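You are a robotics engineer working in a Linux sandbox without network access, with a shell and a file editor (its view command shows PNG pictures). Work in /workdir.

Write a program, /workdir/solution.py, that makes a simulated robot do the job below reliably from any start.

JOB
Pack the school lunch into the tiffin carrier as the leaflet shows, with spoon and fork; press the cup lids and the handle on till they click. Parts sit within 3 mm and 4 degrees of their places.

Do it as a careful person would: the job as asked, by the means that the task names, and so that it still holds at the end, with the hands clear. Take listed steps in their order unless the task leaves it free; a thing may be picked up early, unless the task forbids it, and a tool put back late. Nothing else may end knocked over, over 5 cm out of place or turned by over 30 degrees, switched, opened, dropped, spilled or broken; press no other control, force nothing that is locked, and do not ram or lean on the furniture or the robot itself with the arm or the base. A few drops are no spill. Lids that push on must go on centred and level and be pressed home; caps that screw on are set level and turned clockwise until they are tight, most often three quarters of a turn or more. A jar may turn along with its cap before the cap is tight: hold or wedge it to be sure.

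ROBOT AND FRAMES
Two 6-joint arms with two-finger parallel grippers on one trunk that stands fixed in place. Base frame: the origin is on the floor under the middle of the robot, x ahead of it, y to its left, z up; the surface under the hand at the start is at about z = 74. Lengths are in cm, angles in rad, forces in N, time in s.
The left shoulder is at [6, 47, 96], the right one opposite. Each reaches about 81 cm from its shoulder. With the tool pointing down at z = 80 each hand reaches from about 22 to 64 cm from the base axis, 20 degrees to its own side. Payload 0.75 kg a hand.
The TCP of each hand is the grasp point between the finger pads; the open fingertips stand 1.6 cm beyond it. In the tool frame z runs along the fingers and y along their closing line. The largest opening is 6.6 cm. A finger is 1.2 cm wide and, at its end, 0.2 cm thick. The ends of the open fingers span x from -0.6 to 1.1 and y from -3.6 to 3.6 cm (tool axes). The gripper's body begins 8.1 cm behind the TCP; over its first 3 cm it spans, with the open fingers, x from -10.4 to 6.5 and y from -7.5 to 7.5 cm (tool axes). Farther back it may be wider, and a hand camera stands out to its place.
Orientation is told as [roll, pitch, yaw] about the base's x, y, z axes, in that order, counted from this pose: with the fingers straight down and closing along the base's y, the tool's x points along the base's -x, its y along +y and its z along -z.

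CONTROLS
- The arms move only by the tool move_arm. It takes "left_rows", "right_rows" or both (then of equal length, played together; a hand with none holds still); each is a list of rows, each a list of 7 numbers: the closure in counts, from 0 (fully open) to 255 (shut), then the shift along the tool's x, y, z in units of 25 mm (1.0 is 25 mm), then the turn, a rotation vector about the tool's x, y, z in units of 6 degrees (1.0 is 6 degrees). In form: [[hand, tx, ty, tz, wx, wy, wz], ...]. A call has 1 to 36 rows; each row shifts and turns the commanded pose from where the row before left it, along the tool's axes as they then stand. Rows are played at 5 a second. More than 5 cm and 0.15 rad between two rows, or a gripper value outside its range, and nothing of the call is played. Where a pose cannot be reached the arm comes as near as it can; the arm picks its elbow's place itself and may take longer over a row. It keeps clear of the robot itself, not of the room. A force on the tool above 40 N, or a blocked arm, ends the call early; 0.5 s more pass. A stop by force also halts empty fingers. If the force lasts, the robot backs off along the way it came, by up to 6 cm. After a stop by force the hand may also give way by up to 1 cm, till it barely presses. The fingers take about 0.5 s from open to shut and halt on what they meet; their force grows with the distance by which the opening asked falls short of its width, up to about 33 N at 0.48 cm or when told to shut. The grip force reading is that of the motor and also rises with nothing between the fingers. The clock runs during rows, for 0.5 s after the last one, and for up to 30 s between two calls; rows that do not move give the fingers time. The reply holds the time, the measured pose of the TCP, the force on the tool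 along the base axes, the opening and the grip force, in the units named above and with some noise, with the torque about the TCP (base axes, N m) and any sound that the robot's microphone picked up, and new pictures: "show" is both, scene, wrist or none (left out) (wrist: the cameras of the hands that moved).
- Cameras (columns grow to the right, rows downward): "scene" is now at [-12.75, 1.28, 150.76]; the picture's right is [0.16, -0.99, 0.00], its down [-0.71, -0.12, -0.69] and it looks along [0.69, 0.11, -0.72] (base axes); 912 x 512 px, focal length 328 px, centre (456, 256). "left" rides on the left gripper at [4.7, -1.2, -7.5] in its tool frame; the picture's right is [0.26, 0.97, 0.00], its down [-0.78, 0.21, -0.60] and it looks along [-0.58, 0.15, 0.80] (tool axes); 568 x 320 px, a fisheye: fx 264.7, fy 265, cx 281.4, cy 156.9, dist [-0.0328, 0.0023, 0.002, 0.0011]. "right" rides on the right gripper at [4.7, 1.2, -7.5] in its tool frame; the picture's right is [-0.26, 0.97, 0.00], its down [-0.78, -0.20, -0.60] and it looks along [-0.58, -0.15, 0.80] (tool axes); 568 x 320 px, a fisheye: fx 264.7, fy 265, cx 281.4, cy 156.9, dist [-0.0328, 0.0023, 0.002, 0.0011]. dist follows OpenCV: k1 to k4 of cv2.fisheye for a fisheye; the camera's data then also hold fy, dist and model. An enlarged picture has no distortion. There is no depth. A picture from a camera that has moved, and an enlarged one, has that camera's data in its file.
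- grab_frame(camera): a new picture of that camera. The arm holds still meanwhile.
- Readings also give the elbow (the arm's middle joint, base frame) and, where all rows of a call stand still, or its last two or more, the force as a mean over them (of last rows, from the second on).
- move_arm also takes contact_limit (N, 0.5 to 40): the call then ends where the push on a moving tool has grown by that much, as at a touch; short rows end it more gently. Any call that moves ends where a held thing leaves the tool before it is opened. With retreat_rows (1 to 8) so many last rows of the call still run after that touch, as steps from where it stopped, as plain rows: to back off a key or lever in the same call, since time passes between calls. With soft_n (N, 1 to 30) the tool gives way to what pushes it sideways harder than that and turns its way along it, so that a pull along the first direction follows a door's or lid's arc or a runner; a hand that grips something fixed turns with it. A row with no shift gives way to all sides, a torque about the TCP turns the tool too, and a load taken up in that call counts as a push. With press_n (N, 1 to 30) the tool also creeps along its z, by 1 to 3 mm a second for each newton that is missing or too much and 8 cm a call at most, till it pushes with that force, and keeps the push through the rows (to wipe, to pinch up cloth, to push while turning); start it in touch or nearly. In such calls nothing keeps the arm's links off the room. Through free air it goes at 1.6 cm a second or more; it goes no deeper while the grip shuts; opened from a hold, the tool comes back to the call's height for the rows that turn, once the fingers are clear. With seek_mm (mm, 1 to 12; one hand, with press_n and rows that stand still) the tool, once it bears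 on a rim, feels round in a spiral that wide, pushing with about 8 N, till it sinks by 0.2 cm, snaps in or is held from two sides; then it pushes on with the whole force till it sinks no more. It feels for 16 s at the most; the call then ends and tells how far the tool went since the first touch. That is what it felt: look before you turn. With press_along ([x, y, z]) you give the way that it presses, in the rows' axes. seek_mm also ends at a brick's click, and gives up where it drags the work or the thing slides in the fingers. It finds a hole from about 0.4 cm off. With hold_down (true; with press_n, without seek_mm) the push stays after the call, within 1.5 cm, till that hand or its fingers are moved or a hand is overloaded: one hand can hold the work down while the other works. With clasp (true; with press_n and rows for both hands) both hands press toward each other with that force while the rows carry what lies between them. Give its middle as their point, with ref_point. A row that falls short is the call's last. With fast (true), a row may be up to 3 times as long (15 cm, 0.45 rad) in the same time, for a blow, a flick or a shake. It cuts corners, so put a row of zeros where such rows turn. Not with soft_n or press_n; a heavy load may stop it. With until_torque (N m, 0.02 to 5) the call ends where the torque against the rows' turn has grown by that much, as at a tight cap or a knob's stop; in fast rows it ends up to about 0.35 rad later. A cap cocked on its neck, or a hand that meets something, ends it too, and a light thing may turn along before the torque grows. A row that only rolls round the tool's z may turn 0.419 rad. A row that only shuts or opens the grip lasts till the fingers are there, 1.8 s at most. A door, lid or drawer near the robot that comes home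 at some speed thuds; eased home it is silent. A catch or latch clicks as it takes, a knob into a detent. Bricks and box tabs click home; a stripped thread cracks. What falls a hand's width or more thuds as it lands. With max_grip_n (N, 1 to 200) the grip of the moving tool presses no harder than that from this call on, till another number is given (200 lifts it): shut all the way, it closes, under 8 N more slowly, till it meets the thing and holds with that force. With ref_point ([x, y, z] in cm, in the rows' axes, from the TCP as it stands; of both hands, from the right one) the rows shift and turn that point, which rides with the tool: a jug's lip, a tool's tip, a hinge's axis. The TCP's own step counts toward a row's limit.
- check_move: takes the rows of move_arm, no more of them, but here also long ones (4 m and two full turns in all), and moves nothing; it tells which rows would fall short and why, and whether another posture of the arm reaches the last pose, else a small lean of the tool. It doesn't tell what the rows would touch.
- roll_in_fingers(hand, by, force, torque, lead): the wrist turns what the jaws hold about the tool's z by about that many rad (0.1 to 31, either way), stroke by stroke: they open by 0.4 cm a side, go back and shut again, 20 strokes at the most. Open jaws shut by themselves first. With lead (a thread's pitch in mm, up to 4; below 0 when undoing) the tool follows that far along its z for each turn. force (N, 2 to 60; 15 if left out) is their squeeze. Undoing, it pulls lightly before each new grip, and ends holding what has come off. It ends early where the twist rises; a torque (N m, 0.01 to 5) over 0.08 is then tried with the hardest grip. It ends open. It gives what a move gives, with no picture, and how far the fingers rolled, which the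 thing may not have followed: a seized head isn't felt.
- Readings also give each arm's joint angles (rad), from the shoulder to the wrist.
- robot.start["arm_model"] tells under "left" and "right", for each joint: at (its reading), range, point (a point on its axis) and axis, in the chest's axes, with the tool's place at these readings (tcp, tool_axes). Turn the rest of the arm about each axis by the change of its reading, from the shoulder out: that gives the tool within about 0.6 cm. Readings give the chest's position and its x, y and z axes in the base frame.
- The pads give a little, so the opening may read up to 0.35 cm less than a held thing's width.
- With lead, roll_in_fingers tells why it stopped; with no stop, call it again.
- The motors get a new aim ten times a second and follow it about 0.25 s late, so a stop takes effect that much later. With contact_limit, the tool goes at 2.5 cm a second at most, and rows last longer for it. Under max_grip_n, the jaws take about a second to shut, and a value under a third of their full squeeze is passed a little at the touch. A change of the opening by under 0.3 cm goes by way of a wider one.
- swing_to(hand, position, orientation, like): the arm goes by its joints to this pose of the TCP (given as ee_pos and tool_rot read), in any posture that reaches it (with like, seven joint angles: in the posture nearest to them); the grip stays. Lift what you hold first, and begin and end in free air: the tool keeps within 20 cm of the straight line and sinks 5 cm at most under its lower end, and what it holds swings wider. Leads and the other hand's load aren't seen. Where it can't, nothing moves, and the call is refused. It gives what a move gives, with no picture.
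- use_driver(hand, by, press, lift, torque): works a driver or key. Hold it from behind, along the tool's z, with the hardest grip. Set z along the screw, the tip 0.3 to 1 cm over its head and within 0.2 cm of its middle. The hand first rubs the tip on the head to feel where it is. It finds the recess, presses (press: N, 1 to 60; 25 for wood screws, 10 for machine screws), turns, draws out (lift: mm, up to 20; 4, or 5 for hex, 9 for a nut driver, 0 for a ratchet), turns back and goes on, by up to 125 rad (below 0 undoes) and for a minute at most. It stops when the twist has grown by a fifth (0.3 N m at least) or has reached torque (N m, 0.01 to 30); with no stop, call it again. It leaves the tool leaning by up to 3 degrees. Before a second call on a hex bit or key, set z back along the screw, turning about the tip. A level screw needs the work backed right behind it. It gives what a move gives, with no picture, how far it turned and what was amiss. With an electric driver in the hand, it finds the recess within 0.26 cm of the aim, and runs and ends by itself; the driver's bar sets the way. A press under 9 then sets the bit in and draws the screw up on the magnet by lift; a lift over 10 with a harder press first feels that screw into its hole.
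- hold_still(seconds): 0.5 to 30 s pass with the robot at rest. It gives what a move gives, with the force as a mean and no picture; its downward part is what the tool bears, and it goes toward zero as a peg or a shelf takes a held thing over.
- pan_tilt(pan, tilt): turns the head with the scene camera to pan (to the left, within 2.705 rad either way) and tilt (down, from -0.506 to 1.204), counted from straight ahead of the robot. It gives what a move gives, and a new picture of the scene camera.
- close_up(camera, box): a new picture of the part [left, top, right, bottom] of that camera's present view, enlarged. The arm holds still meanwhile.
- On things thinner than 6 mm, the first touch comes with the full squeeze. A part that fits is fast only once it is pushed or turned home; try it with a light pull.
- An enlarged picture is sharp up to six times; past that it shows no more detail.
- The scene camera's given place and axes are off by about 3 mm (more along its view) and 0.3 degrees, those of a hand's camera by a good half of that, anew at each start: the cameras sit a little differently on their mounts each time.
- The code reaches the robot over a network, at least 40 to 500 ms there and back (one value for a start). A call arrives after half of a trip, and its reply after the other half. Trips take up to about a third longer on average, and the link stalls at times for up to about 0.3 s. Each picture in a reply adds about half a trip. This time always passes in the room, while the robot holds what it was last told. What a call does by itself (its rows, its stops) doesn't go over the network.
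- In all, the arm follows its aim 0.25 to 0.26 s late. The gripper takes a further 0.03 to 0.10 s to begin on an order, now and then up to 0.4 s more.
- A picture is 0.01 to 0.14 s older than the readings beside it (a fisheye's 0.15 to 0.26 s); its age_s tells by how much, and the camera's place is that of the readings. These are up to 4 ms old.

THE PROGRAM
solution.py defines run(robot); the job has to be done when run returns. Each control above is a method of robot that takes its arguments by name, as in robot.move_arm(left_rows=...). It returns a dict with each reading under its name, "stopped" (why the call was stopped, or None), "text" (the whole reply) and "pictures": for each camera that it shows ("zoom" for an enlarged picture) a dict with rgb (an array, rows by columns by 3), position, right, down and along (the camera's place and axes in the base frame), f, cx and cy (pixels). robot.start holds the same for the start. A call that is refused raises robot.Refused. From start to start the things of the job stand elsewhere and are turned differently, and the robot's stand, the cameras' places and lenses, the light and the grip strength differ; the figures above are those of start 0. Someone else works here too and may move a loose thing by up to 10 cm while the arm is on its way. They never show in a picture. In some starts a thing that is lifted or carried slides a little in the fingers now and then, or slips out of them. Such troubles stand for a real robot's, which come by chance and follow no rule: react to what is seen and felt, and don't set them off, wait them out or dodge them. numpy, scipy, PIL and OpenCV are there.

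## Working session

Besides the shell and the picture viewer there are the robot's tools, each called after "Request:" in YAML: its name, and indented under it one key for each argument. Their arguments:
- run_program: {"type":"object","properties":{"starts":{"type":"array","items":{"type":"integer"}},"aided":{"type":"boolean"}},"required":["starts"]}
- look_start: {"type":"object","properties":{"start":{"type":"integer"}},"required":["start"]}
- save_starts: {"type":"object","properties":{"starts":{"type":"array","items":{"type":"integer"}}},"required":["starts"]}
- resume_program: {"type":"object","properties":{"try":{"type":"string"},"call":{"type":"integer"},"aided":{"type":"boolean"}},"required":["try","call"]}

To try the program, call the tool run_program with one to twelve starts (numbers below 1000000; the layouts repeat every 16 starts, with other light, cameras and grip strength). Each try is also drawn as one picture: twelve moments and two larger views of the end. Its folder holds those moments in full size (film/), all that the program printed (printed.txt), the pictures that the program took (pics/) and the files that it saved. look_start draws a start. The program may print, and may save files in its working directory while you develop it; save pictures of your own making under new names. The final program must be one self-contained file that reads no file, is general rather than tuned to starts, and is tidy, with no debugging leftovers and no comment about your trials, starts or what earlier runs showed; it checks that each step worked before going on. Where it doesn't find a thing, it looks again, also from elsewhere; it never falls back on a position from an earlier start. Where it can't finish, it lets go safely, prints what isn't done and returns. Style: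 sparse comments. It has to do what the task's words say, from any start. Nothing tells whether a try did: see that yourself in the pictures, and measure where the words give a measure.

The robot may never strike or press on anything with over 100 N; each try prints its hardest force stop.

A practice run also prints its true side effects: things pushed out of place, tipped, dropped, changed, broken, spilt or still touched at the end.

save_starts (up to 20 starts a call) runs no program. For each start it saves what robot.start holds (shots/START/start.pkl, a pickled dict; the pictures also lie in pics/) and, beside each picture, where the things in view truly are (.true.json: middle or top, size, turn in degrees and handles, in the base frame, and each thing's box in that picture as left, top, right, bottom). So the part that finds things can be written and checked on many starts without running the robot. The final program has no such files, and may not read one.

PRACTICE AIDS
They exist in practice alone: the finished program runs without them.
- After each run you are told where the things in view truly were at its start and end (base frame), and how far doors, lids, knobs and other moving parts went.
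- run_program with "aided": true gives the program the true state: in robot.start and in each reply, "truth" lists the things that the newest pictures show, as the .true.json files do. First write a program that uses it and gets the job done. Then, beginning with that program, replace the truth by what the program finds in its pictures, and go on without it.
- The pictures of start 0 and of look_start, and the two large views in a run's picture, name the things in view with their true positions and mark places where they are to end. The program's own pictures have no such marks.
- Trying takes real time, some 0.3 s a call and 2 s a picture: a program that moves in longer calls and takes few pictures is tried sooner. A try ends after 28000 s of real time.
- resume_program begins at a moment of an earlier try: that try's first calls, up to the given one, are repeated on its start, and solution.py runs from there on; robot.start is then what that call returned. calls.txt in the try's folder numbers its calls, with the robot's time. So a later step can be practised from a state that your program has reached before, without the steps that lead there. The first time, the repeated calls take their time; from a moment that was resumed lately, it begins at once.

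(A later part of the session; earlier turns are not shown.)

```bash
cd /workdir; cat src/d_vision.py
```

```text
# ---------------------------------------------------------------- vision

TABLE_COLOUR = np.array([165, 152, 128]) / 255
BEARINGS = 8


class Camera:
    """A camera with the shift and turn by which its given place is off."""

    def __init__(self, spread, gain=None):
        self.spread, self.gain = np.array(spread), gain
        self.errors = np.zeros(6)

    def camera(self, given, errors):
        return given @ twist(errors)


def straightened(picture, f=280.0, size=(840, 480)):
    """A fisheye picture as a pinhole camera would take it."""
    lens = np.array([[picture["f"], 0, picture["cx"]], [0, picture["fy"], picture["cy"]], [0, 0, 1]])
    pinhole = np.array([[f, 0, size[0] / 2], [0, f, size[1] / 2], [0, 0, 1]])
    x, y = cv2.fisheye.initUndistortRectifyMap(lens, np.array(picture["dist"], float), np.eye(3), pinhole, size, cv2.CV_32F)
    rgb = cv2.remap(picture["rgb"], x, y, cv2.INTER_CUBIC, borderMode=cv2.BORDER_REPLICATE)
    filled = (y > 2) & (y < len(picture["rgb"]) - 3)
    return {**picture, "rgb": rgb, "filled": filled, "f": f, "cx": size[0] / 2 + 0.5, "cy": size[1] / 2 + 0.5}


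class View:
    """A picture, the camera that took it, and the solids, placed from that camera, that may hide things in it."""

    def __init__(self, picture, owner, state, blockers=()):
        self.owner, self.state, self.blockers = owner, state, list(blockers)
        self.f, self.centre = picture["f"], np.array([picture["cx"], picture["cy"]]) - 0.5
        self.size = np.array(picture["rgb"].shape[1::-1])
        self.filled = np.pad(picture.get("filled", np.ones(self.size[::-1], bool))[4:-4, 4:-4], 4)
        self.update()
        rgb = picture["rgb"].astype(np.float32) / 255
        if owner.gain is None:
            owner.gain = (TABLE_COLOUR / self.table_colour(rgb)).astype(np.float32)
        rgb = cv2.GaussianBlur(rgb * owner.gain, (0, 0), 0.7)
        self.hsv = cv2.cvtColor(rgb, cv2.COLOR_RGB2HSV)
        self.lab = cv2.cvtColor(np.clip(rgb * 0.85, 0, 1), cv2.COLOR_RGB2Lab)

    def update(self):
        self.pose = self.owner.camera(self.state, self.owner.errors)
        self.eye = self.pose[:3, 3]

    def table_colour(self, rgb):
        grid = np.stack(np.meshgrid(np.arange(30, 66.0), np.arange(-15, 58.0), TABLE), -1).reshape(-1, 3)
        grid = grid[self.sees(grid)]
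        return np.median(self.pick(rgb, self.project(grid)), axis=0)

    def depth(self, points):
        return (points - self.eye) @ self.pose[:3, 2]

    def project(self, points):
        local = (points - self.eye) @ self.pose[:3, :3]
        return self.centre + self.f * local[..., :2] / np.maximum(local[..., 2:], 0.1)

    def onto(self, pixels, z):
        rays = np.column_stack([(np.atleast_2d(pixels) - self.centre) / self.f, np.ones(len(np.atleast_2d(pixels)))])
        rays = rays @ self.pose[:3, :3].T
        return self.eye + rays * ((z - self.eye[2]) / np.minimum(rays[:, 2:], -1e-3))

    def pick(self, image, pixels):
        at = np.clip(np.rint(pixels).astype(int), 0, self.size - 1)
        return image[at[..., 1], at[..., 0]]

    def sees(self, points, things=(), own=None):
        seen = (self.depth(points) > 2) & self.pick(self.filled, self.project(points))
        solids = [(solid, self.pose @ pose, 0.1) for solid, pose in self.blockers]
        for thing in things:
            rays, to = unit(points - self.eye), thing.pose[:3, 3] + thing.pose[:3, 2] * thing.shape.height / 2 - self.eye
            if (np.linalg.norm(np.cross(rays, to), axis=1) < np.hypot(thing.shape.radius, thing.shape.height / 2)).any():
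                solids.append((thing.shape.solid, thing.pose, -0.04 if thing is own or thing.packed else 0.05))
        for solid, pose, grown in solids:
            if seen.any():
                back = inv(pose)
                seen[seen] = ~solid.hides(apply(back, points[seen]), apply(back, self.eye), grown)
        return seen

    def outline(self, thing, things=()):
        """The edges of a thing that should show: point, direction, outward side and tone, in its own frame."""
        shape = thing.shape
        rays = unit(shape.skins[:, :3] - apply(inv(thing.pose), self.eye))
        rim = np.abs((rays * shape.skins[:, 3:6]).sum(1)) < 0.04
        skin = shape.skins[rim]
        marks = np.vstack([shape.edges, np.hstack([skin[:, :3], unit(np.cross(skin[:, 3:6], rays[rim])), skin[:, 3:]])])
        return marks[self.sees(apply(thing.pose, marks[:, :3]), {thing, *things}, thing)]

    def normals(self, pose, marks):
        points = apply(pose, marks[:, :3])
        pixels = self.project(points)
        along = unit(self.project(points + 0.01 * marks[:, 3:6] @ pose[:3, :3].T) - pixels)
        across = along[:, ::-1] * [1, -1]
        out = self.project(points + 0.01 * marks[:, 6:9] @ pose[:3, :3].T) - pixels
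        return points, pixels, across * np.where((across * out).sum(1, keepdims=True) < 0, -1, 1)

    def peaks(self, pixels, across, tones, reach):
        """Edges that cross the normal through each pixel: their offsets and strengths (0 to 1)."""
        offsets = np.arange(-reach - 1.5, reach + 1.6, 0.5)
        track = pixels[:, None] + across[:, None] * offsets[:, None]
        aside = across[:, None, ::-1] * [1, -1]
        rows = [cv2.remap(self.lab, (track + k * aside).astype(np.float32), None, cv2.INTER_LINEAR,
                          borderMode=cv2.BORDER_REPLICATE) for k in (-1.5, 0, 1.5)]
        mean = sum(rows) / 3
        slope = (mean[:, :-4] - mean[:, 4:]) / 2
        power = np.where(tones.any(1)[:, None], (slope * tones[:, None]).sum(2), np.linalg.norm(slope, axis=2))
        a, b, c = power[:, :-2], power[:, 1:-1], power[:, 2:]
        skew = np.linalg.norm(rows[0] - rows[2], axis=2)[:, 3:-3] / 3
        clear = np.maximum(b - skew - 0.3, 0) * (b > a) * (b >= c)
        return offsets[3:-3] + np.clip(0.25 * (a - c) / np.minimum(a - 2 * b + c, -1e-6), -0.5, 0.5), clear / (clear + 1.5)

    @functools.lru_cache(16)
    def edge_maps(self, slack):
        """For each bearing of an edge's normal, how much more edge there is near a pixel than round about (per cent)."""
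        dx, dy = (cv2.Sobel(self.lab, cv2.CV_32F, i, 1 - i) / 8 for i in (1, 0))
        xx, xy, yy = (cv2.GaussianBlur((a * b).sum(2), (0, 0), 1.2) for a, b in ((dx, dx), (dx, dy), (dy, dy)))
        maps = []
        for angle in np.arange(BEARINGS, dtype=np.float32) * np.float32(np.pi / BEARINGS):
            across = np.cos(angle) ** 2 * xx + np.sin(2 * angle) * xy + np.sin(angle) ** 2 * yy
            clear = np.maximum(np.sqrt(np.abs(across)) - 1.6 * np.sqrt(np.abs(xx + yy - across)) - 0.1, 0)
            near = cv2.dilate(clear / (clear + 1), cv2.getStructuringElement(cv2.MORPH_ELLIPSE, (slack | 1,) * 2))
            near = cv2.GaussianBlur(near, (0, 0), slack / 2)
            maps.append(np.rint(100 * (near - 0.6 * cv2.blur(near, (6 * slack + 9,) * 2)) * self.filled).astype(np.int8))
        return np.dstack(maps)

    def match(self, pixels, across, slack):
        """The mean edge value for each set of pixels."""
        bearing = np.rint(np.arctan2(across[:, 1], across[:, 0]) / np.pi * BEARINGS).astype(int) % BEARINGS
        x, y = np.moveaxis(np.clip(np.rint(pixels).astype(int), 0, self.size - 1), -1, 0)
        return self.edge_maps(int(np.clip(round(slack), 1, 12)))[y, x, bearing].mean(-1) / 100

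    def colour(self, name):
        hue, strength, value = self.hsv.transpose(2, 0, 1)
        low, high, pale, deep, dim, bright = COLOURS[name]
        return ((hue - low) % 360 <= high - low) & (strength >= pale) & (strength <= deep) & (value >= dim) & (value <= bright)


# Ranges of hue, saturation and value, with the table's colour made the same in all pictures.
COLOURS = {"fritter": (5, 33, 0.52, 1, 0.15, 0.9), "yolk": (38, 62, 0.45, 1, 0.6, 9), "sauce": (340, 371, 0.4, 1, 0.25, 9),
           "teal": (150, 205, 0.25, 1, 0.15, 9), "black": (0, 360, 0, 0.45, 0, 0.36), "wood": (15, 37, 0.36, 0.75, 0.25, 9),
           "stew": (38, 75, 0.12, 0.45, 0.9, 9), "noodle": (25, 60, 0.5, 1, 0.2, 9), "white": (0, 360, 0, 0.16, 0.68, 9),
           "steel": (0, 360, 0, 0.155, 0.3, 9), "bright": (0, 360, 0, 1, 0.72, 9), "table": (27, 51, 0.16, 0.36, 0.25, 0.9)}


class Loose:
    """Things that move as one in a fit, by a shift and turn about `pivot` whose likely size is `spread`."""

    def __init__(self, things, spread, pivot=None, riders=()):
        self.things, self.spread = things, np.maximum(spread, 1e-5)
        self.pivot = things[0].pose if pivot is None else pivot
        self.homes = {thing: thing.pose for thing in (*things, *riders)}
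        self.errors = np.zeros(6)
        self.support, self.count, self.doubt = 0.0, 0, self.spread

    def update(self):
        moved = self.pivot @ twist(self.errors) @ inv(self.pivot)
        for thing, home in self.homes.items():
            thing.pose = moved @ home

    def undo(self):
        self.errors = np.zeros(6)
        self.update()


def adjust(views, groups, others=(), cameras=(), reach=0.3):
    """Moves the groups, and the cameras named, till the things' edges lie on those in the pictures."""
    unknowns = [*groups, *cameras]
    ends = np.cumsum([0] + [len(unknown.spread) for unknown in unknowns])
    slots = {unknown: slice(a, b) for unknown, a, b in zip(unknowns, ends, ends[1:])}
    spread = np.concatenate([unknown.spread for unknown in unknowns])
    everything = {*others, *(thing for group in groups for thing in group.things)}
    widths = [*np.geomspace(max(reach, 0.05), 0.04, 3 + int(reach * 12)), 0.03, 0.03]
    for round_, width in enumerate(widths):
        if round_ in (0, len(widths) - 3):
            sights = [(view, group, thing, view.outline(thing, everything))
                      for view in views for group in groups for thing in group.things]
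        levers = {view: camera_levers(view) for view in views if view.owner in cameras}
        normal = np.diag(spread ** -2.0)
        pull = -np.concatenate([unknown.errors for unknown in unknowns]) / spread ** 2
        tally = {group: np.zeros(2) for group in groups}
        for view, group, thing, marks in sights:
            if len(marks) < 4:
                continue
            points, pixels, across = view.normals(thing.pose, marks)
            depth = np.maximum(view.depth(points), 1)
            scale = view.f / depth
            blur = np.clip(width * scale, 0.8, 14)
            offsets, strength = view.peaks(pixels, across, marks[:, 9:], np.ceil(2.5 * blur.max()))
            weights = strength * np.exp(-0.5 * (offsets / blur[:, None]) ** 2)
            total = weights.sum(1)
            target = (weights * offsets).sum(1) / (total + 1e-9)
            trust = total / (total + 0.25) / (0.3 + (0.025 * scale) ** 2 + 0.1 * blur ** 2) / 3
            tally[group] += (((strength > 0.2) & (np.abs(offsets) < np.maximum(1.1, 0.06 * scale)[:, None])).any(1).sum(), len(marks))
            slope = np.column_stack([across * scale[:, None], -((pixels - view.centre) * across).sum(1) / depth])
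            slope = slope @ view.pose[:3, :3].T
            rows = np.zeros((len(marks), len(spread)))
            about = group.pivot @ shift(*group.errors[:3])
            rows[:, slots[group]] = np.hstack([slope @ about[:3, :3], np.cross(points - about[:3, 3], slope) @ about[:3, :3]])
            if view in levers:
                rows[:, slots[view.owner]] = -np.hstack([slope, np.cross(points - view.eye, slope)]) @ levers[view]
            normal += rows.T @ (rows * trust[:, None])
            pull += rows.T @ (target * trust)
        step = np.linalg.solve(normal, pull)
        for unknown in unknowns:
            unknown.errors = unknown.errors + step[slots[unknown]]
        for item in [*groups, *views]:
            item.update()
    doubt = np.sqrt(np.diag(np.linalg.inv(normal)))
    for group in groups:
        group.count, group.doubt = tally[group][1], doubt[slots[group]]
        group.support = tally[group][0] / max(group.count, 1)


def camera_levers(view):
    """How each unknown of a camera shifts and turns it."""
    errors = view.owner.errors
    nudged = [view.owner.camera(view.state, errors + 1e-4 * unit_step) for unit_step in np.eye(len(errors))]
    turns = [T[:3, :3] @ view.pose[:3, :3].T for T in nudged]
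    return np.array([[*(T[:3, 3] - view.eye), R[2, 1], R[0, 2], R[1, 0]] for T, R in zip(nudged, turns)]).T / 1e-4


def scan(views, thing, reach, step, yaws=(0,), others=()):
    """Slides and turns a thing to where its edges fit the pictures best; gives how well they do."""
    steps = np.arange(-round(reach / step), round(reach / step) + 1) * step
    moves = np.stack(np.meshgrid(steps, steps, 0), -1).reshape(-1, 3)
    home, best = thing.pose, (-1, thing.pose)
    for yaw in yaws:
        thing.pose = home @ turn(2, yaw)
        scores, count = np.zeros(len(moves)), 0
        for view in views:
            marks = view.outline(thing, others)
            if len(marks) >= 10:
                points, _, across = view.normals(thing.pose, marks[::len(marks) // 110 + 1])
                slack = 1.2 * step * view.f / view.depth(home[:3, 3])
                scores += view.match(view.project(points + moves[:, None]), across, slack) * len(marks)
                count += len(marks)
        if count and scores.max() / (count + 10) > best[0]:
            best = scores.max() / (count + 10), shift(*moves[scores.argmax()]) @ thing.pose
    thing.pose = best[1]
    return best[0]


def aim_roughly(view, things, reach):
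    """Points of the things, and where the picture shows them if its camera is turned by up to `reach`."""
    marks = [view.normals(thing.pose, view.outline(thing, things)) for thing in things]
    points, across = (np.vstack([mark[i] for mark in marks]) for i in (0, 2))
    points, across = points[::len(points) // 300 + 1], across[::len(points) // 300 + 1]
    local, best = apply(inv(view.pose), points), np.zeros(3)
    for span in (reach, reach / 5):
        steps = np.linspace(-span, span, 21)
        turns = best + np.stack(np.meshgrid(steps, steps, steps[2::4] * 0.8), -1).reshape(-1, 3)
        rays = local @ Rotation.from_rotvec(turns).as_matrix()
        pixels = view.centre + view.f * rays[..., :2] / rays[..., 2:]
        scores = view.match(pixels, across, max(3, span * view.f / 6))
        best = turns[scores.argmax()]
    return points[::10], pixels[scores.argmax()][::10]


def calibrate_roughly(arm, views, things):
    for reach in (0.16, 0.06):
        matches = [aim_roughly(view, things, reach) for view in views]

        def misfit(errors):
            arm.errors = errors * arm.spread
            misses = []
            for view, (points, pixels) in zip(views, matches):
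                view.update()
                miss = (view.project(points) - pixels).ravel() / 4
                misses.append(miss / (1 + np.mean(miss ** 2)) ** 0.4)
            return np.concatenate([errors, *misses])
        misfit(least_squares(misfit, arm.errors / arm.spread, max_nfev=30).x)
```

```bash
cd /workdir; cat src/e_find.py src/f_world.py
```

```text
# ---------------------------------------------------------------- finding the things

AREA = 22.0, 76.0, -26.0, 70.0
COUNTS = {"frame": 1, "noodle tin": 1, "divided tin": 1, "plain tin": 1, "lid": 1, "stand": 1, "handle": 1, "egg": 2,
          "fritter": 4, "sauce cup": 1, "stew cup": 1, "cup lid": 2, "tray": 1}
# A patch of colour on a thing: its name, height and half sizes.
PATCHES = {"fritter": ("fritter", 1.45, 1.4, 1.4), "egg": ("yolk", 1.9, 1.1, 1.1), "sauce cup": ("sauce", 2.8, 1.7, 1.7),
           "stew cup": ("stew", 2.8, 1.7, 1.7), "cup lid": ("teal", 1.2, 2.1, 2.1), "closed cup": ("teal", 3.7, 2.1, 2.1),
           "noodle tin": ("noodle", 4.5, 3.5, 3.5), "handle": ("black", 4.0, 3.2, 0.6),
           "stand": ("wood", 3.0, 2.0, 5.0), "tray": ("steel", 0.3, 9.0, 6.0)}


def resting(thing, slide=0.3):
    """A thing that stands on the table; food may also lie on the tray or lean on its rim."""
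    rise = 0.25 if thing.kind in ("egg", "fritter") or thing.pose[2, 3] > TABLE + 1 else 0.03
    lean = 0.04 * (thing.kind == "egg")
    return Loose([thing], [slide, slide, rise, lean, lean, 0.3 * slide * bool(thing.shape.turns)], shift(*thing.pose[:3, 3]))


def seated(thing, entry):
    """A part that has been let go in its place."""
    rise, lean = (0.25, 0.04) if entry.guide else (0.06, 0.03 * (thing.kind == "egg"))
    return Loose([thing], [0.3, 0.3, rise, lean, lean, 0.1 * bool(thing.shape.turns)])


def colour_seeds(view, kind):
    name, z, length, width = PATCHES[kind]
    step = 0.2 if length < 4 else 0.4
    grid = np.stack(np.meshgrid(np.arange(*AREA[:2], step), np.arange(*AREA[2:], step), TABLE + z), -1)[:, :, 0]
    mask, table = (np.float32(view.pick(view.colour(colour) & view.filled, view.project(grid))) for colour in (name, "table"))
    n = int((max(length, width) + 3) / step)
    x, y = np.meshgrid(*[np.arange(-n, n + 1) * step] * 2)
    yaws, fits = np.arange(0, np.pi, 0.2) if length != width else [0], []
    for yaw in yaws:
        u, v = x * np.cos(yaw) + y * np.sin(yaw), y * np.cos(yaw) - x * np.sin(yaw)
        inner, near, far = (np.hypot(u / (length + k), v / (width + k)) < 1 for k in (0, 1, 2.5))
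        fits.append(cv2.filter2D(mask, -1, inner / inner.sum() - (far & ~near) / (far & ~near).sum()))
    on_table = np.minimum(cv2.GaussianBlur(table, (0, 0), (3 + width) / step) / 0.35, 1)
    best = cv2.GaussianBlur(np.max(fits, axis=0), (0, 0), 1.5) * on_table
    best[grid[..., 0] > AREA[1] - 2 * max(0, width - 2.5)] = 0
    top = (best == cv2.dilate(best, np.ones((int(3 / step) | 1,) * 2))) & (best > 0.2)
    seeds = sorted(zip(-best[top], map(tuple, grid[top]), np.argmax(fits, axis=0)[top]))[:COUNTS[kind] + 7]
    turns = (0, np.pi / 2) if kind == "tray" else (0,)
    return [flat(*point[:2], yaw=yaws[i] + more) for _, point, i in seeds[:len(seeds) // len(turns) + 1] for more in turns]


def ring_seeds(view, kind):
    found = []
    for x, y in itertools.product(np.arange(AREA[0] + 7, AREA[1], 7.0), np.arange(AREA[2] + 5, AREA[3], 7.0)):
        thing = Thing("plain tin" if "tin" in kind else "lid", flat(x, y))
        found.append((scan([view], thing, 3.6, 0.4), thing.pose))
    return [pose for score, pose in sorted(found, key=lambda item: -item[0])[:9] if score > 0]


def colour_share(views, name, points, others=(), unseen=0.5):
    hits = np.concatenate([view.pick(view.colour(name), view.project(points[view.sees(points, others)])) for view in views])
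    return hits.mean() if len(hits) > 4 else unseen


def patch_share(views, kind, pose, others):
    name, z, length, width = PATCHES[kind]
    return colour_share(views, name, apply(pose, np.vstack([ring(length * k, z, 16, width * k) for k in (0.45, 0.9)])), others)


def edge_share(views, thing, others, chosen):
    hits = [np.zeros(0)]
    for view in views:
        marks = view.outline(thing, others)
        marks = marks[chosen(marks)]
        if len(marks):
            offsets, strength = view.peaks(*view.normals(thing.pose, marks)[1:], marks[:, 9:], 3)
            hits.append(((strength > 0.3) & (np.abs(offsets) < 1.5)).any(1))
    return np.concatenate(hits).sum() / (sum(map(len, hits)) + 1)


def likeness(views, group, others=()):
    """How well a fitted thing's edges and colours agree with the pictures, from 0 to 1."""
    thing = group.things[0]
    others = [other for other in others if other is not thing]
    score = 0.5 + group.support / 2 if thing.kind == "tray" else group.support * min(1, group.count / 25)
    length, width = thing.shape.corners.max(0)[:2] + 1
    around = apply(thing.pose, ring(length, 0, 40, width) * (1.15 if thing.kind == "tray" else 1))
    if thing.kind not in ("egg", "fritter") and thing.pose[2, 3] < TABLE + 0.3:
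        score *= min(1, 0.3 + colour_share(views, "table", around, [thing, *others]) / 0.6)
    if thing.kind in PATCHES:
        score *= min(1, patch_share(views, thing.kind, thing.pose, others) / (0.35 if thing.kind in ("stew cup", "tray") else 0.6))
    elif "tin" in thing.kind:
        score *= 1 - patch_share(views, "noodle tin", thing.pose, others)
    if thing.kind == "egg":
        score *= min(1, 0.3 + colour_share(views, "white", apply(thing.pose, ring(2.1, 1.9, 24, 1.7)), others) / 0.5)
    if thing.kind == "stew cup":
        wall = apply(thing.pose, np.vstack([ring(2.3, z, 24) for z in (1.0, 1.7, 2.4)]))
        score *= 1 - 0.7 * colour_share(views, "bright", wall, [thing, *others], 0)
    if thing.kind == "divided tin":
        score *= min(1, edge_share(views, thing, others, lambda marks: np.isclose(marks[:, 2], DIVIDER)) / 0.6)
    return score


def still_there(views, group, others):
    """Whether a known thing's edges show where it is expected, or else its edges and colours together."""
    return group.support > (0.3 if group.things[0].kind in ("stand", "tray") else 0.55) or likeness(views, group, others) > 0.33


def overlap(a, b):
    if "tray" in (a.kind, b.kind) and a.kind != b.kind or apart(a.pose, b.pose) > a.shape.radius + b.shape.radius:
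        return False
    if a.pose[2, 3] > TABLE + 2 and (b.shape.radius > 5 or abs(a.pose[2, 3] - b.pose[2, 3]) > 1):
        return False
    return any((one.shape.hull.distance(apply(inv(one.pose), other.dots())) < -0.35).mean() > 0.04
               for one, other in ((a, b), (b, a))) or apart(a.pose, b.pose) < 1.5


def in_line(views, a, b):
    """Whether two things of one kind show at the same spot in all pictures."""
    middles = [thing.pose[:3, 3] + UP * thing.shape.height / 2 for thing in (a, b)]
    return a.kind == b.kind and all(np.linalg.norm(np.cross(unit(middles[0] - view.eye), middles[1] - view.eye)) < 1.2 for view in views)


def find(views, kind, known, count=1, least=0.42, seeds=None):
    """The best matches for a kind of thing that take no known thing's place."""
    shape, found = SHAPES[kind], []
    turn_step = min(0.3, 0.5 / shape.radius)
    yaws = np.arange(0, 2 * np.pi / shape.turns, turn_step) if shape.turns else np.zeros(1)
    if kind in ("tray", "stand", "handle"):
        yaws = np.arange(-0.35, 0.36, turn_step)
    for view in views:
        for seed in (colour_seeds if kind in PATCHES else ring_seeds)(view, kind) if seeds is None else seeds:
            if any(np.linalg.norm((seed - other.pose)[:3, 3]) < 1.5 and "tray" not in (kind, other.kind) for other in known):
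                continue
            thing = Thing(kind, seed)
            scan([view], thing, {"tray": 2.4, "stand": 2.4, "handle": 1.6, "noodle tin": 2.4}.get(kind, 0.8), 0.4, yaws)
            scan([view], thing, 0.45, 0.15, np.linspace(-0.6, 0.6, 5) * turn_step if shape.turns else (0,), known)
            group = resting(thing)
            adjust(views, [group], known, reach=0.15)
            thing.score = likeness(views, group, known)
            found.append(thing)
    chosen = []
    for thing in sorted(found, key=lambda thing: -thing.score):
        if thing.score > least and not any(overlap(thing, other) or in_line(views, thing, other) for other in [*known, *chosen]):
            chosen.append(thing)
    return chosen[:count]


def clutter(view, things):
    """Dots on all that may stand on the table besides the known things: what hides it, as high as that reaches."""
    free = np.uint8(view.colour("table"))
    for thing in things:
        for piece in [thing.shape.corners] if thing.kind != "frame" else thing.shape.pieces + [ring(6, 0)]:
            outline = cv2.convexHull(np.int32(view.project(apply(thing.pose, piece)) + 0.5))
            cv2.fillConvexPoly(free, outline, 1)
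            cv2.polylines(free, [outline], True, 1, int(view.f / 45))
    free = cv2.morphologyEx(cv2.medianBlur(free, 3), cv2.MORPH_CLOSE, np.ones((3, 3)))
    grid = np.stack(np.meshgrid(np.arange(28, 88.0, 1.5), np.arange(-42, 84.0, 1.5), np.arange(0.2, 33, 1.5) + TABLE), -1)
    taken = np.cumprod(view.pick(free, view.project(grid)) == 0, axis=2) > 0
    return grid[taken & ~binary_erosion(taken, border_value=1)]


# ---------------------------------------------------------------- the table

MIDDLE = np.array([47.0, 21.0, TABLE + 3])
SLOT = 3.2
CUTLERY = "spoon", "fork"
TINS = "noodle tin", "plain tin", "divided tin"
SEEN = 25


class World:
    """What is known of the table, and the ways to look at it."""

    def __init__(self, link, arms):
        self.link, self.arms = link, arms
        self.head = Camera([0.35, 0.35, 0.6, 0.006, 0.006, 0.006])
        self.things, self.clutter = [], np.zeros((0, 3))
        self.whole = None

    def all(self, *kinds):
        return [thing for thing in self.things if thing.kind in kinds]

    def frame(self):
        return self.all("frame")[0]

    def loads(self):
        for arm in self.arms:
            if arm.load:
                arm.load.pose = arm.pose() @ arm.grip
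        return [arm.load for arm in self.arms if arm.load]

    def riders(self, thing):
        """What stands in the frame, or in the cutlery stand."""
        reach = {"frame": POCKET + 0.5, "stand": SLOT + 1}.get(thing.kind, 0)
        return [other for other in self.things if other is not thing and apart(other.pose, thing.pose) < reach
                and other.pose[2, 3] > TABLE + 0.25 and other not in self.loads()]

    def scene_view(self, picture):
        view = View(picture, self.head, camera_pose(picture))
        view.blockers = [(solid, inv(view.pose) @ pose) for arm in self.arms for solid, pose in arm.body()]
        return view

    def turn_head(self, pan=0.3, tilt=0.8):
        self.whole = self.scene_view(self.link.call("pan_tilt", pan=pan, tilt=tilt)["pictures"]["scene"])

    def scene(self, focus=MIDDLE, zoom=2.2):
        half = self.whole.size / 2 / zoom
        middle = np.clip(self.whole.project(focus), half, self.whole.size - half)
        corners = [int(v) for v in np.r_[middle - half, middle + half]]
        return self.scene_view(self.link.call("close_up", camera="scene", box=corners)["pictures"]["zoom"])

    def hand(self, arm, calibrated=True):
        picture = straightened(self.link.call("grab_frame", camera=arm.side)["pictures"][arm.side])
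        q, fingers = arm.read_joints(), [(arm.solid(pieces=3), inv(arm.eye()))]
        if calibrated:
            return View(picture, Camera([0.1] * 3 + [0.003] * 3, arm.gain), arm.camera(q, arm.errors), fingers)
        return View(picture, arm, q, fingers)

    def close_views(self, arm, thing):
        return [self.hand(arm), self.scene(apply(thing.pose, UP * thing.shape.height / 2), 5)]

    def fit(self, arm, views, groups, reach=0.3):
        """Fits things to a hand's picture (the first) and others, and learns from it where that hand is."""
        before = views[0].pose
        adjust(views, groups, self.things, [views[0].owner], reach)
        arm.nudge = views[0].pose @ inv(before) @ arm.nudge
        if arm.load:
            arm.grip = inv(arm.pose()) @ arm.load.pose

    def standing(self, thing, slide=0.3):
        """The thing, with all that it carries, as it may move in a fit."""
        if thing.kind == "frame":
            return Loose([thing], [slide, slide, 0, 0, 0, 0.15 * slide], riders=self.riders(thing))
        if thing.packed:
            return Loose([thing], [slide, slide, 0, 0, 0, 0.2 * slide * bool(thing.shape.turns)])
        if thing.kind in CUTLERY and lean_of(thing.pose) < 1:
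            return Loose([thing], [0.15, 0.15, 0.05, 0.03, 0.03, 0.08])
        return resting(thing, slide)

    def survey(self, views):
        """Looks for the things that are not known yet."""
        for kind in COUNTS:
            if self.lacking(kind):
                self.things += (self.with_cutlery(views, find(views, kind, self.things, 4, 0.25)) if kind == "stand"
                                else find(views, kind, self.things, self.lacking(kind), 0.38))

    def lacking(self, kind):
        return COUNTS[kind] - len(self.all(kind))

    def with_cutlery(self, views, stands):
        """The likeliest stand with the spoon and the fork in their slots; nothing if no stand holds any."""
        others, best = [thing for thing in self.things if thing.kind not in (*CUTLERY, "stand")], (0.12, [])
        for stand, side in itertools.product(stands, (-1, 1)):
            pair = [Thing(kind, stand.pose @ shift(0, side * y, 0.6)) for kind, y in zip(CUTLERY, (SLOT, -SLOT))]
            groups = [self.standing(piece) for piece in pair]
            adjust(views, groups, [stand, *others], reach=0.5)
            best = max(best, (stand.score * np.mean([group.support for group in groups]), [stand, *pair]), key=first)
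        return best[1]

    def sort_cutlery(self, views):
        """Tells which slot of the stand holds the spoon and which the fork."""
        found = self.with_cutlery(views, self.all("stand"))
        if found:
            self.things = [thing for thing in self.things if thing.kind not in CUTLERY] + found[1:]

    def refresh(self, arm, views):
        """Fits all things that stand about anew, and looks for those that are gone; tells whether any has moved."""
        carried = self.loads() + self.riders(self.frame())
        groups = [self.standing(thing) for thing in self.things if thing not in carried]
        self.fit(arm, views, groups)
        gone = []
        for group in groups:
            thing = group.things[0]
            if group.count >= SEEN and still_there(views, group, self.things):
                thing.lost = False
            else:
                group.undo()
                if group.count >= SEEN and thing.kind not in CUTLERY and not thing.lost:
                    thing.lost = True
                    gone.append((thing, thing.pose))
        return any([self.find_again(thing, views) and apart(thing.pose, was) > 0.5 for thing, was in gone])

    def open_tin(self):
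        tins = [tin for tin in self.all(*TINS, "lid") if tin.packed]
        top = max(tins, key=lambda tin: tin.pose[2, 3], default=None)
        return top if top and top.kind != "lid" else None

    def find_again(self, thing, views):
        """Looks for a lost thing on the table and in the open tin."""
        riders, home, tin = self.riders(thing), thing.pose, self.open_tin()
        known = [other for other in self.things if not other.lost and other is not thing and other not in riders]
        if thing.kind == "frame" and riders:
            scan(views, thing, 12, 0.4, np.arange(-0.8, 0.81, 0.05), riders)
            matches = [Thing("frame", thing.pose)]
        else:
            matches = [match for match in find(views, thing.kind, known, 3, 0.45) if apart(match.pose, home) < 20 or match.score > 0.7]
            if tin and thing.shape.radius < 3 and apart(home, tin.pose) < 16:
                spots = [spot for spot in itertools.product(np.arange(-3.75, 4, 1.5), repeat=2) if np.hypot(*spot) < 4.5]
                seeds = [tin.pose @ shift(*spot, tin.shape.floor + rise) for spot in spots for rise in (0, 1.5, 3.0)]
                seeds = [seed for seed in seeds if patch_share(views, thing.kind, seed, known) > 0.2]
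                for match in find(views, thing.kind, known, 4, 0.45, seeds):
                    match.score -= 0.15 * abs(match.pose[2, 3] - tin.pose[2, 3] - tin.shape.floor)
                    matches += [match] * bool(match.score > 0.35 and apart(match.pose, tin.pose) < 6.2 - thing.shape.radius)
        if not matches:
            return False
        found = max(matches, key=lambda match: match.score).pose
        back = yaw_of(home) - yaw_of(found)
        found = found @ turn(2, back - thing.shape.askew(back))
        thing.pose, thing.lost = found, False
        for rider in riders:
            rider.pose = found @ inv(home) @ rider.pose
        return True
```

```bash
cd /workdir; cat src/g_plan.py
```

```text
# ---------------------------------------------------------------- planning

NO = -np.inf
CRUISE = 6.5
AROUND = tuple(range(0, 360, 10))
LEVERS = np.array([55, 55, 42, 14, 21, 12])
RANDOM = np.random.default_rng(0)


class Grip(NamedTuple):
    """How a kind of thing is pinched: where, how deep, from which sides, and with what force and play of the fingers."""
    z: float
    depth: float
    widths: tuple
    leans: tuple
    force: float = 200
    loose: float = 0.8
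    angles: tuple = AROUND
    out: float = 0.0
    cost: float = 0.0


RIM = [Grip(4.6, 1.0, (0.3, 0.3), (0, 15, 30, 45), out=out) for out in (5.78, -5.78)]
CUP = [Grip(2.65, 0.55, (4.4, 4.4), (0, 8, 13, 17, 21, 25, 40), 12, 0.35)]
STEEP = 0, 15, 30, 45, 55, 65, 75
GRIPS = {"noodle tin": RIM, "plain tin": RIM, "divided tin": RIM, "stew cup": CUP, "sauce cup": CUP,
         "egg": [Grip(1.75, 0.45, (5.1, 4.1), (0, 6, 10, 14, 18, 25, 35, 41, 45, 50), 7, 0.4, (0, 90, 180, 270)),
                 Grip(1.6, 0.45, (5.1, 4.1), (0, 25, 45, 55, 62), 7, 0.4, tuple(range(0, 360, 15)), cost=0.9)],
         "cup lid": [Grip(0.95, 0.4, (5.0, 5.0), (0, 8, 14, 20, 30, 40), 12, 0.4)],
         "closed cup": [Grip(3.4, 0.4, (5.0, 5.0), (0, 8, 14, 20, 30), 12, 0.4)],
         "fritter": [Grip(2.0, 0.2, (3.3, 3.3), (0, 8, 15, 22), 6, 0.35),
                     Grip(2.25, 0.2, (3.15, 3.15), (0, 8, 15, 22), 6, 0.35, cost=1.0),
                     Grip(1.45, 0.25, (3.45, 3.45), (15, 30, 40, 50), 7, 0.35, cost=0.6)],
         "lid": [Grip(2.2, 0.45, (2.6, 2.6), (0, 15, 30, 40, 50))],
         "handle": [Grip(4.0, 0.8, (1.6, 1.6), (0, 15, 30, 40), angles=(0, 180))],
         "spoon": [Grip(10.9, 0.7, (0.5, 2.8), STEEP, angles=(0, 180)),
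                   Grip(11.6, 0.8, (0.5, 2.8), STEEP, loose=0.6, angles=(90, 270), cost=0.2)],
         "fork": [Grip(10.9, 0.7, (0.25, 2.2), STEEP, angles=(0, 180)),
                  Grip(11.9, 0.7, (0.25, 2.2), STEEP, loose=0.6, angles=(90, 270), cost=0.2)]}


class Hold:
    """One way to pinch a thing: the tool's pose in the thing's frame, and the gap of the fingers on it and before it."""
    back = 3.2

    def __init__(self, grip, lean, angle, play):
        lean, angle = np.radians([lean, angle])
        self.grip = grip
        self.tool = turn(2, angle) @ shift(0, grip.out, grip.z) @ turn(1, lean) @ DOWN @ shift(-0.3, 0, grip.depth - TIP)
        self.width = np.hypot(grip.widths[0] * np.sin(angle), grip.widths[1] * np.cos(angle))
        self.wide = min(FULL_GAP, self.width + play)

    def approach(self, pose):
        """The tool's poses on the way to a thing: aloft, just before it, and on it."""
        near = pose @ self.tool @ shift(z=-self.back)
        return [shift(z=max(0, TABLE + CRUISE + TIP - near[2, 3])) @ near, near, pose @ self.tool]


class Space:
    """What an arm has to keep clear of."""

    def __init__(self, world, arm, ignore=(), more=(), give=0.0):
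        self.arm, self.give = arm, give
        world.loads()
        dots = [thing.dots() for thing in world.things if thing is not arm.load and thing not in ignore]
        for other in world.arms:
            if other is not arm:
                dots += [apply(pose, LIMB_DOTS if solid is LIMB else solid.corners) for solid, pose in other.body()]
        self.dots = np.vstack([world.clutter, *dots, *more]).astype(np.float32)
        self.tall = self.dots[self.dots[:, 2] > TABLE + 8]

    def room(self, q, gap):
        """How far the arm keeps from everything, less an allowance that grows behind the fingertips."""
        arm, solid = self.arm, self.arm.solid(gap)
        _, wrist, T = (arm.base(arm.errors) @ frame for frame in arm.chain(q + arm.errors[:6]))
        corners = apply(T, solid.corners)
        rooms = [3.0, (corners[:, 2] - TABLE - 0.02 * (TIP - solid.corners[:, 2])).min(),
                 np.maximum(corners[:, 0] - 19, corners[:, 2] - 100).min()]
        local = apply(inv(T), self.dots)
        local = local[(np.abs(local - [-2.4, 0, -10]) < [12, 11, 14.6]).all(1)]
        if len(local):
            rooms.append((solid.distance(local) - 0.02 * np.maximum(TIP - local[:, 2], 0)).min())
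        if len(self.tall) and wrist[2, 3] < 114:
            rooms.append(LIMB.distance(apply(inv(wrist), self.tall)).min() - 1)
        return min(rooms) + self.give

    def load_room(self, T):
        shape = self.arm.load.shape
        pose = T @ self.arm.grip
        local = apply(inv(pose), self.dots)
        local = local[(np.abs(local - UP * shape.height / 2) < [shape.radius + 3, shape.radius + 3, shape.height / 2 + 3]).all(1)]
        return shape.hull.distance(local).min() if len(local) else 3.0

    def ease(self, stops):
        """A mark for a string of tool poses and gaps: 0 at best, NO if one is out of reach or touches."""
        joints = [self.arm.joints(T, 0.3 - self.give) for T, _ in stops]
        if any(q is None for q in joints) or np.abs(np.diff(joints, axis=0)).max() > 1.0:
            return NO
        room = 1.0
        for q, (_, gap) in zip(joints, stops):
            room = min(room, self.room(q, gap))
            if room < 0.03:
                return NO
        strain = max(0.6 * max(0, 0.6 + self.arm.crook - q[2]) + max(0, 0.55 - q[4]) + 0.05 * abs(q[3]) + 0.02 * abs(q[5])
                     for q in joints)
        return 0.136 - 0.15 / (room + 0.1) - strain

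    def upright(self, q):
        """Joint angles with the same wrist, at which a load that may spill stands upright."""
        arm = self.arm
        if not arm.load or arm.load.kind in ("spoon", "fork", "handle", "fritter"):
            return q
        wrist = arm.pose(q) @ shift(z=-arm.hand)
        up = (wrist @ arm.grip)[:3, 2]
        excess = max(0, np.arccos(np.clip(up[2], -1, 1)) - max(0.12, lean_of(arm.load.pose)))
        wrist[:3, :3] = cv2.Rodrigues(unit(np.cross(up, UP)) * excess)[0] @ wrist[:3, :3]
        return arm.joints(wrist @ shift(z=arm.hand), 0.2)

    def route(self, goal, gap, margin):
        """A free path of joint angles to the goal, and the room at each of its points; None if none is found."""
        arm, start = self.arm, self.arm.read_joints()

        def measure(q):
            T = arm.pose(q)
            room, low = self.room(q, gap), apply(T, (0, 0, TIP))[2]
            if arm.load:
                room, low = min(room, self.load_room(T)), apply(T @ arm.grip, arm.load.shape.corners)[:, 2].min()
            return T[:3, 3], room, low

        ends = [measure(start), measure(goal)]

        def walk(a, b):
            """As much of the direct way as is free."""
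            way = []
            for share in np.linspace(0, 1, int(np.abs((b - a) * LEVERS).max() / 1.3) + 2)[1:]:
                q = b if share == 1 else self.upright(a + (b - a) * share)
                if q is None or np.abs(q - (way[-1][0] if way else a)).max() > 0.3:
                    return way, False
                place, room, low = measure(q)
                near = [end for end in ends if np.linalg.norm(place - end[0]) < 12]
                if (room < min([margin] + [end[1] - 0.25 * abs(end[1]) - 0.02 for end in near])
                        or low < min([TABLE + CRUISE] + [end[2] for end in near]) - 0.6):
                    return way, False
                way.append((q, room))
            return way, True

        trees = [[[start]], [[goal]]]
        corners = [start, goal] if walk(start, goal)[1] else None
        for tries in range(400):
            if corners:
                break
            scatter = min(1, 0.3 + tries / 60) * np.array([0.25, 0.35, 0.35, 0.5, 0.35, 0.6])
            aim = self.upright(start + (goal - start) * RANDOM.random() + scatter * (RANDOM.normal(size=6) - [0, 0.6, 0, 0, 0, 0]))
            branches = []
            for tree in trees if tries % 2 else trees[::-1]:
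                if aim is None or arm.joints(arm.pose(aim)) is None:
                    break
                branch = min(tree, key=lambda branch: np.linalg.norm((branch[-1] - aim) * LEVERS))
                way, whole = walk(branch[-1], aim)
                if not way:
                    break
                aim = way[-1][0] if whole else way[len(way) * 2 // 3][0]
                tree.append(branch + [aim])
                branches.append(tree[-1])
            else:
                if whole:
                    out, back = branches if tries % 2 else branches[::-1]
                    corners = out + back[-2::-1]
        if not corners:
            return None
        path, at = [], 0
        while at < len(corners) - 1:
            for to in range(len(corners) - 1, at, -1):
                way, whole = walk(corners[at], corners[to])
                if whole:
                    break
            path += way + [(corners[to], 1.0)] * (not whole)
            at = to
        return [q for q, _ in path], np.array([room for _, room in path])


class Entry(NamedTuple):
    """How a part gets to its place: from how high and how far aside, how deep it is guided, how far it may fall,
    and by what share it follows the part beneath where that is off the frame's axis."""
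    rise: float
    side: float = 0.0
    guide: float = 0.0
    drops: tuple = (0,)
    follows: float = 0.55
    clicks: bool = False


class Place:
    """Where a kind of thing is to stand: on the table, or in the frame and on the part in the place `base`."""

    def __init__(self, kind, offset, frame=None, base=None, entry=Entry(CRUISE)):
        self.kind, self.offset, self.frame, self.base, self.entry = kind, offset, frame, base, entry
        self.yaws = np.linspace(0, 2 * np.pi, SHAPES[kind].turns or len(AROUND), endpoint=False)
        self.thing = None
        self.filled = self.checked = False
        self.tries = 0

    @property
    def pose(self):
        if not self.frame:
            return self.offset
        base, drift = self.base, np.eye(4)
        if base and base.filled:
            off = inv(self.frame.pose @ base.offset) @ base.thing.pose
            drift = flat(*self.entry.follows * np.array([*off[:2, 3], 0, base.thing.shape.askew(yaw_of(off))]))
        return self.frame.pose @ drift @ self.offset

    def close_by(self, thing):
        """The place as a thing enters it that is nearly there already; None for a thing that is farther off."""
        aside, height, lean, askew = self.error(thing)
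        if aside > 0.8 or abs(height) > self.entry.guide + 0.6 or max(lean, abs(askew)) > 0.3:
            return None
        place = copy.copy(self)
        place.yaws = [yaw_of(inv(self.pose) @ thing.pose) - askew]
        place.entry = self.entry._replace(rise=self.entry.guide + 0.7, side=0)
        return place

    def error(self, thing):
        """How far the thing's middle is aside and above its place, and how far it leans and is turned."""
        T, shape = inv(self.pose) @ thing.pose, thing.shape
        middle = apply(T, UP * shape.height / 2) - UP * shape.height / 2
        return np.hypot(*middle[:2]), middle[2], lean_of(T), shape.askew(yaw_of(T))

    def holds(self, thing):
        """Whether the thing sits well enough; the more tries it has taken, the less is asked beyond what the job does."""
        aside, height, lean, askew = self.error(thing)
        if self.entry.guide:
            return height + lean * min(thing.shape.radius, 5.8) < 0.35 + 0.1 * self.entry.guide and abs(askew) < 0.045 + 0.1 * (self.entry.guide > 1)
        return aside < 0.18 + 0.02 * self.tries + 0.06 * self.checked and max(lean, abs(askew)) < 0.055 + 0.01 * self.checked

    def way(self, yaw, side, drop):
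        """The thing's poses on the way in."""
        over = self.pose @ shift(z=self.entry.rise)
        poses = [over @ shift(y=side)] * bool(side) + [over, self.pose @ shift(z=drop)]
        return [pose @ turn(2, yaw) for pose in poses]

    def best(self, space, hold):
        """The best mark, and the yaw, side and drop that give it."""
        best, loose = (NO, None), hold.width + hold.grip.loose
        for drop, yaw, side in itertools.product(self.entry.drops, self.yaws, {self.entry.side, -self.entry.side}):
            if -drop > best[0]:
                way = yaw, side, drop
                tools = [pose @ hold.tool for pose in self.way(*way)]
                stops = [(tools[-1], loose), (tools[-1] @ shift(z=-hold.back), loose),
                         ((tools[-1] + tools[-2]) / 2, hold.width), *((T, hold.width) for T in tools[-2::-1])]
                best = max(best, (space.ease(stops) - drop, way), key=first)
        return best


def choose_hold(space, thing, place=None, pose=None, lift=CRUISE, marks=None):
    """The best mark, and the hold that gives it, for taking a thing from `pose` to a place."""
    pose, marks = thing.pose if pose is None else pose, {} if marks is None else marks
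    options = [(0.007 * lean + grip.cost + 0.5 * (play < 1), sign * lean, play, grip) for grip in GRIPS[thing.kind]
               for lean in grip.leans for sign in ((1, -1) if lean else (1,)) for play in (1.8, 0.55)]
    best = NO, None
    for cost, lean, play, grip in sorted(options):
        if -cost <= best[0]:
            break
        picks = []
        for angle in grip.angles:
            hold = Hold(grip, lean, angle, play)
            stops = [(T, hold.wide) for T in hold.approach(pose)[::-1]] + [(shift(z=lift) @ pose @ hold.tool, hold.width)]
            picks.append((space.ease(stops), angle, hold))
        for mark, angle, hold in sorted(picks, key=first, reverse=True):
            if mark - cost <= best[0]:
                break
            key = place and (grip, lean, angle % (360 // len(place.yaws)))
            if key not in marks:
                marks[key] = place.best(space, hold)[0] if place else 0
            best = max(best, (mark - cost + marks[key], hold), key=first)
    return best
```

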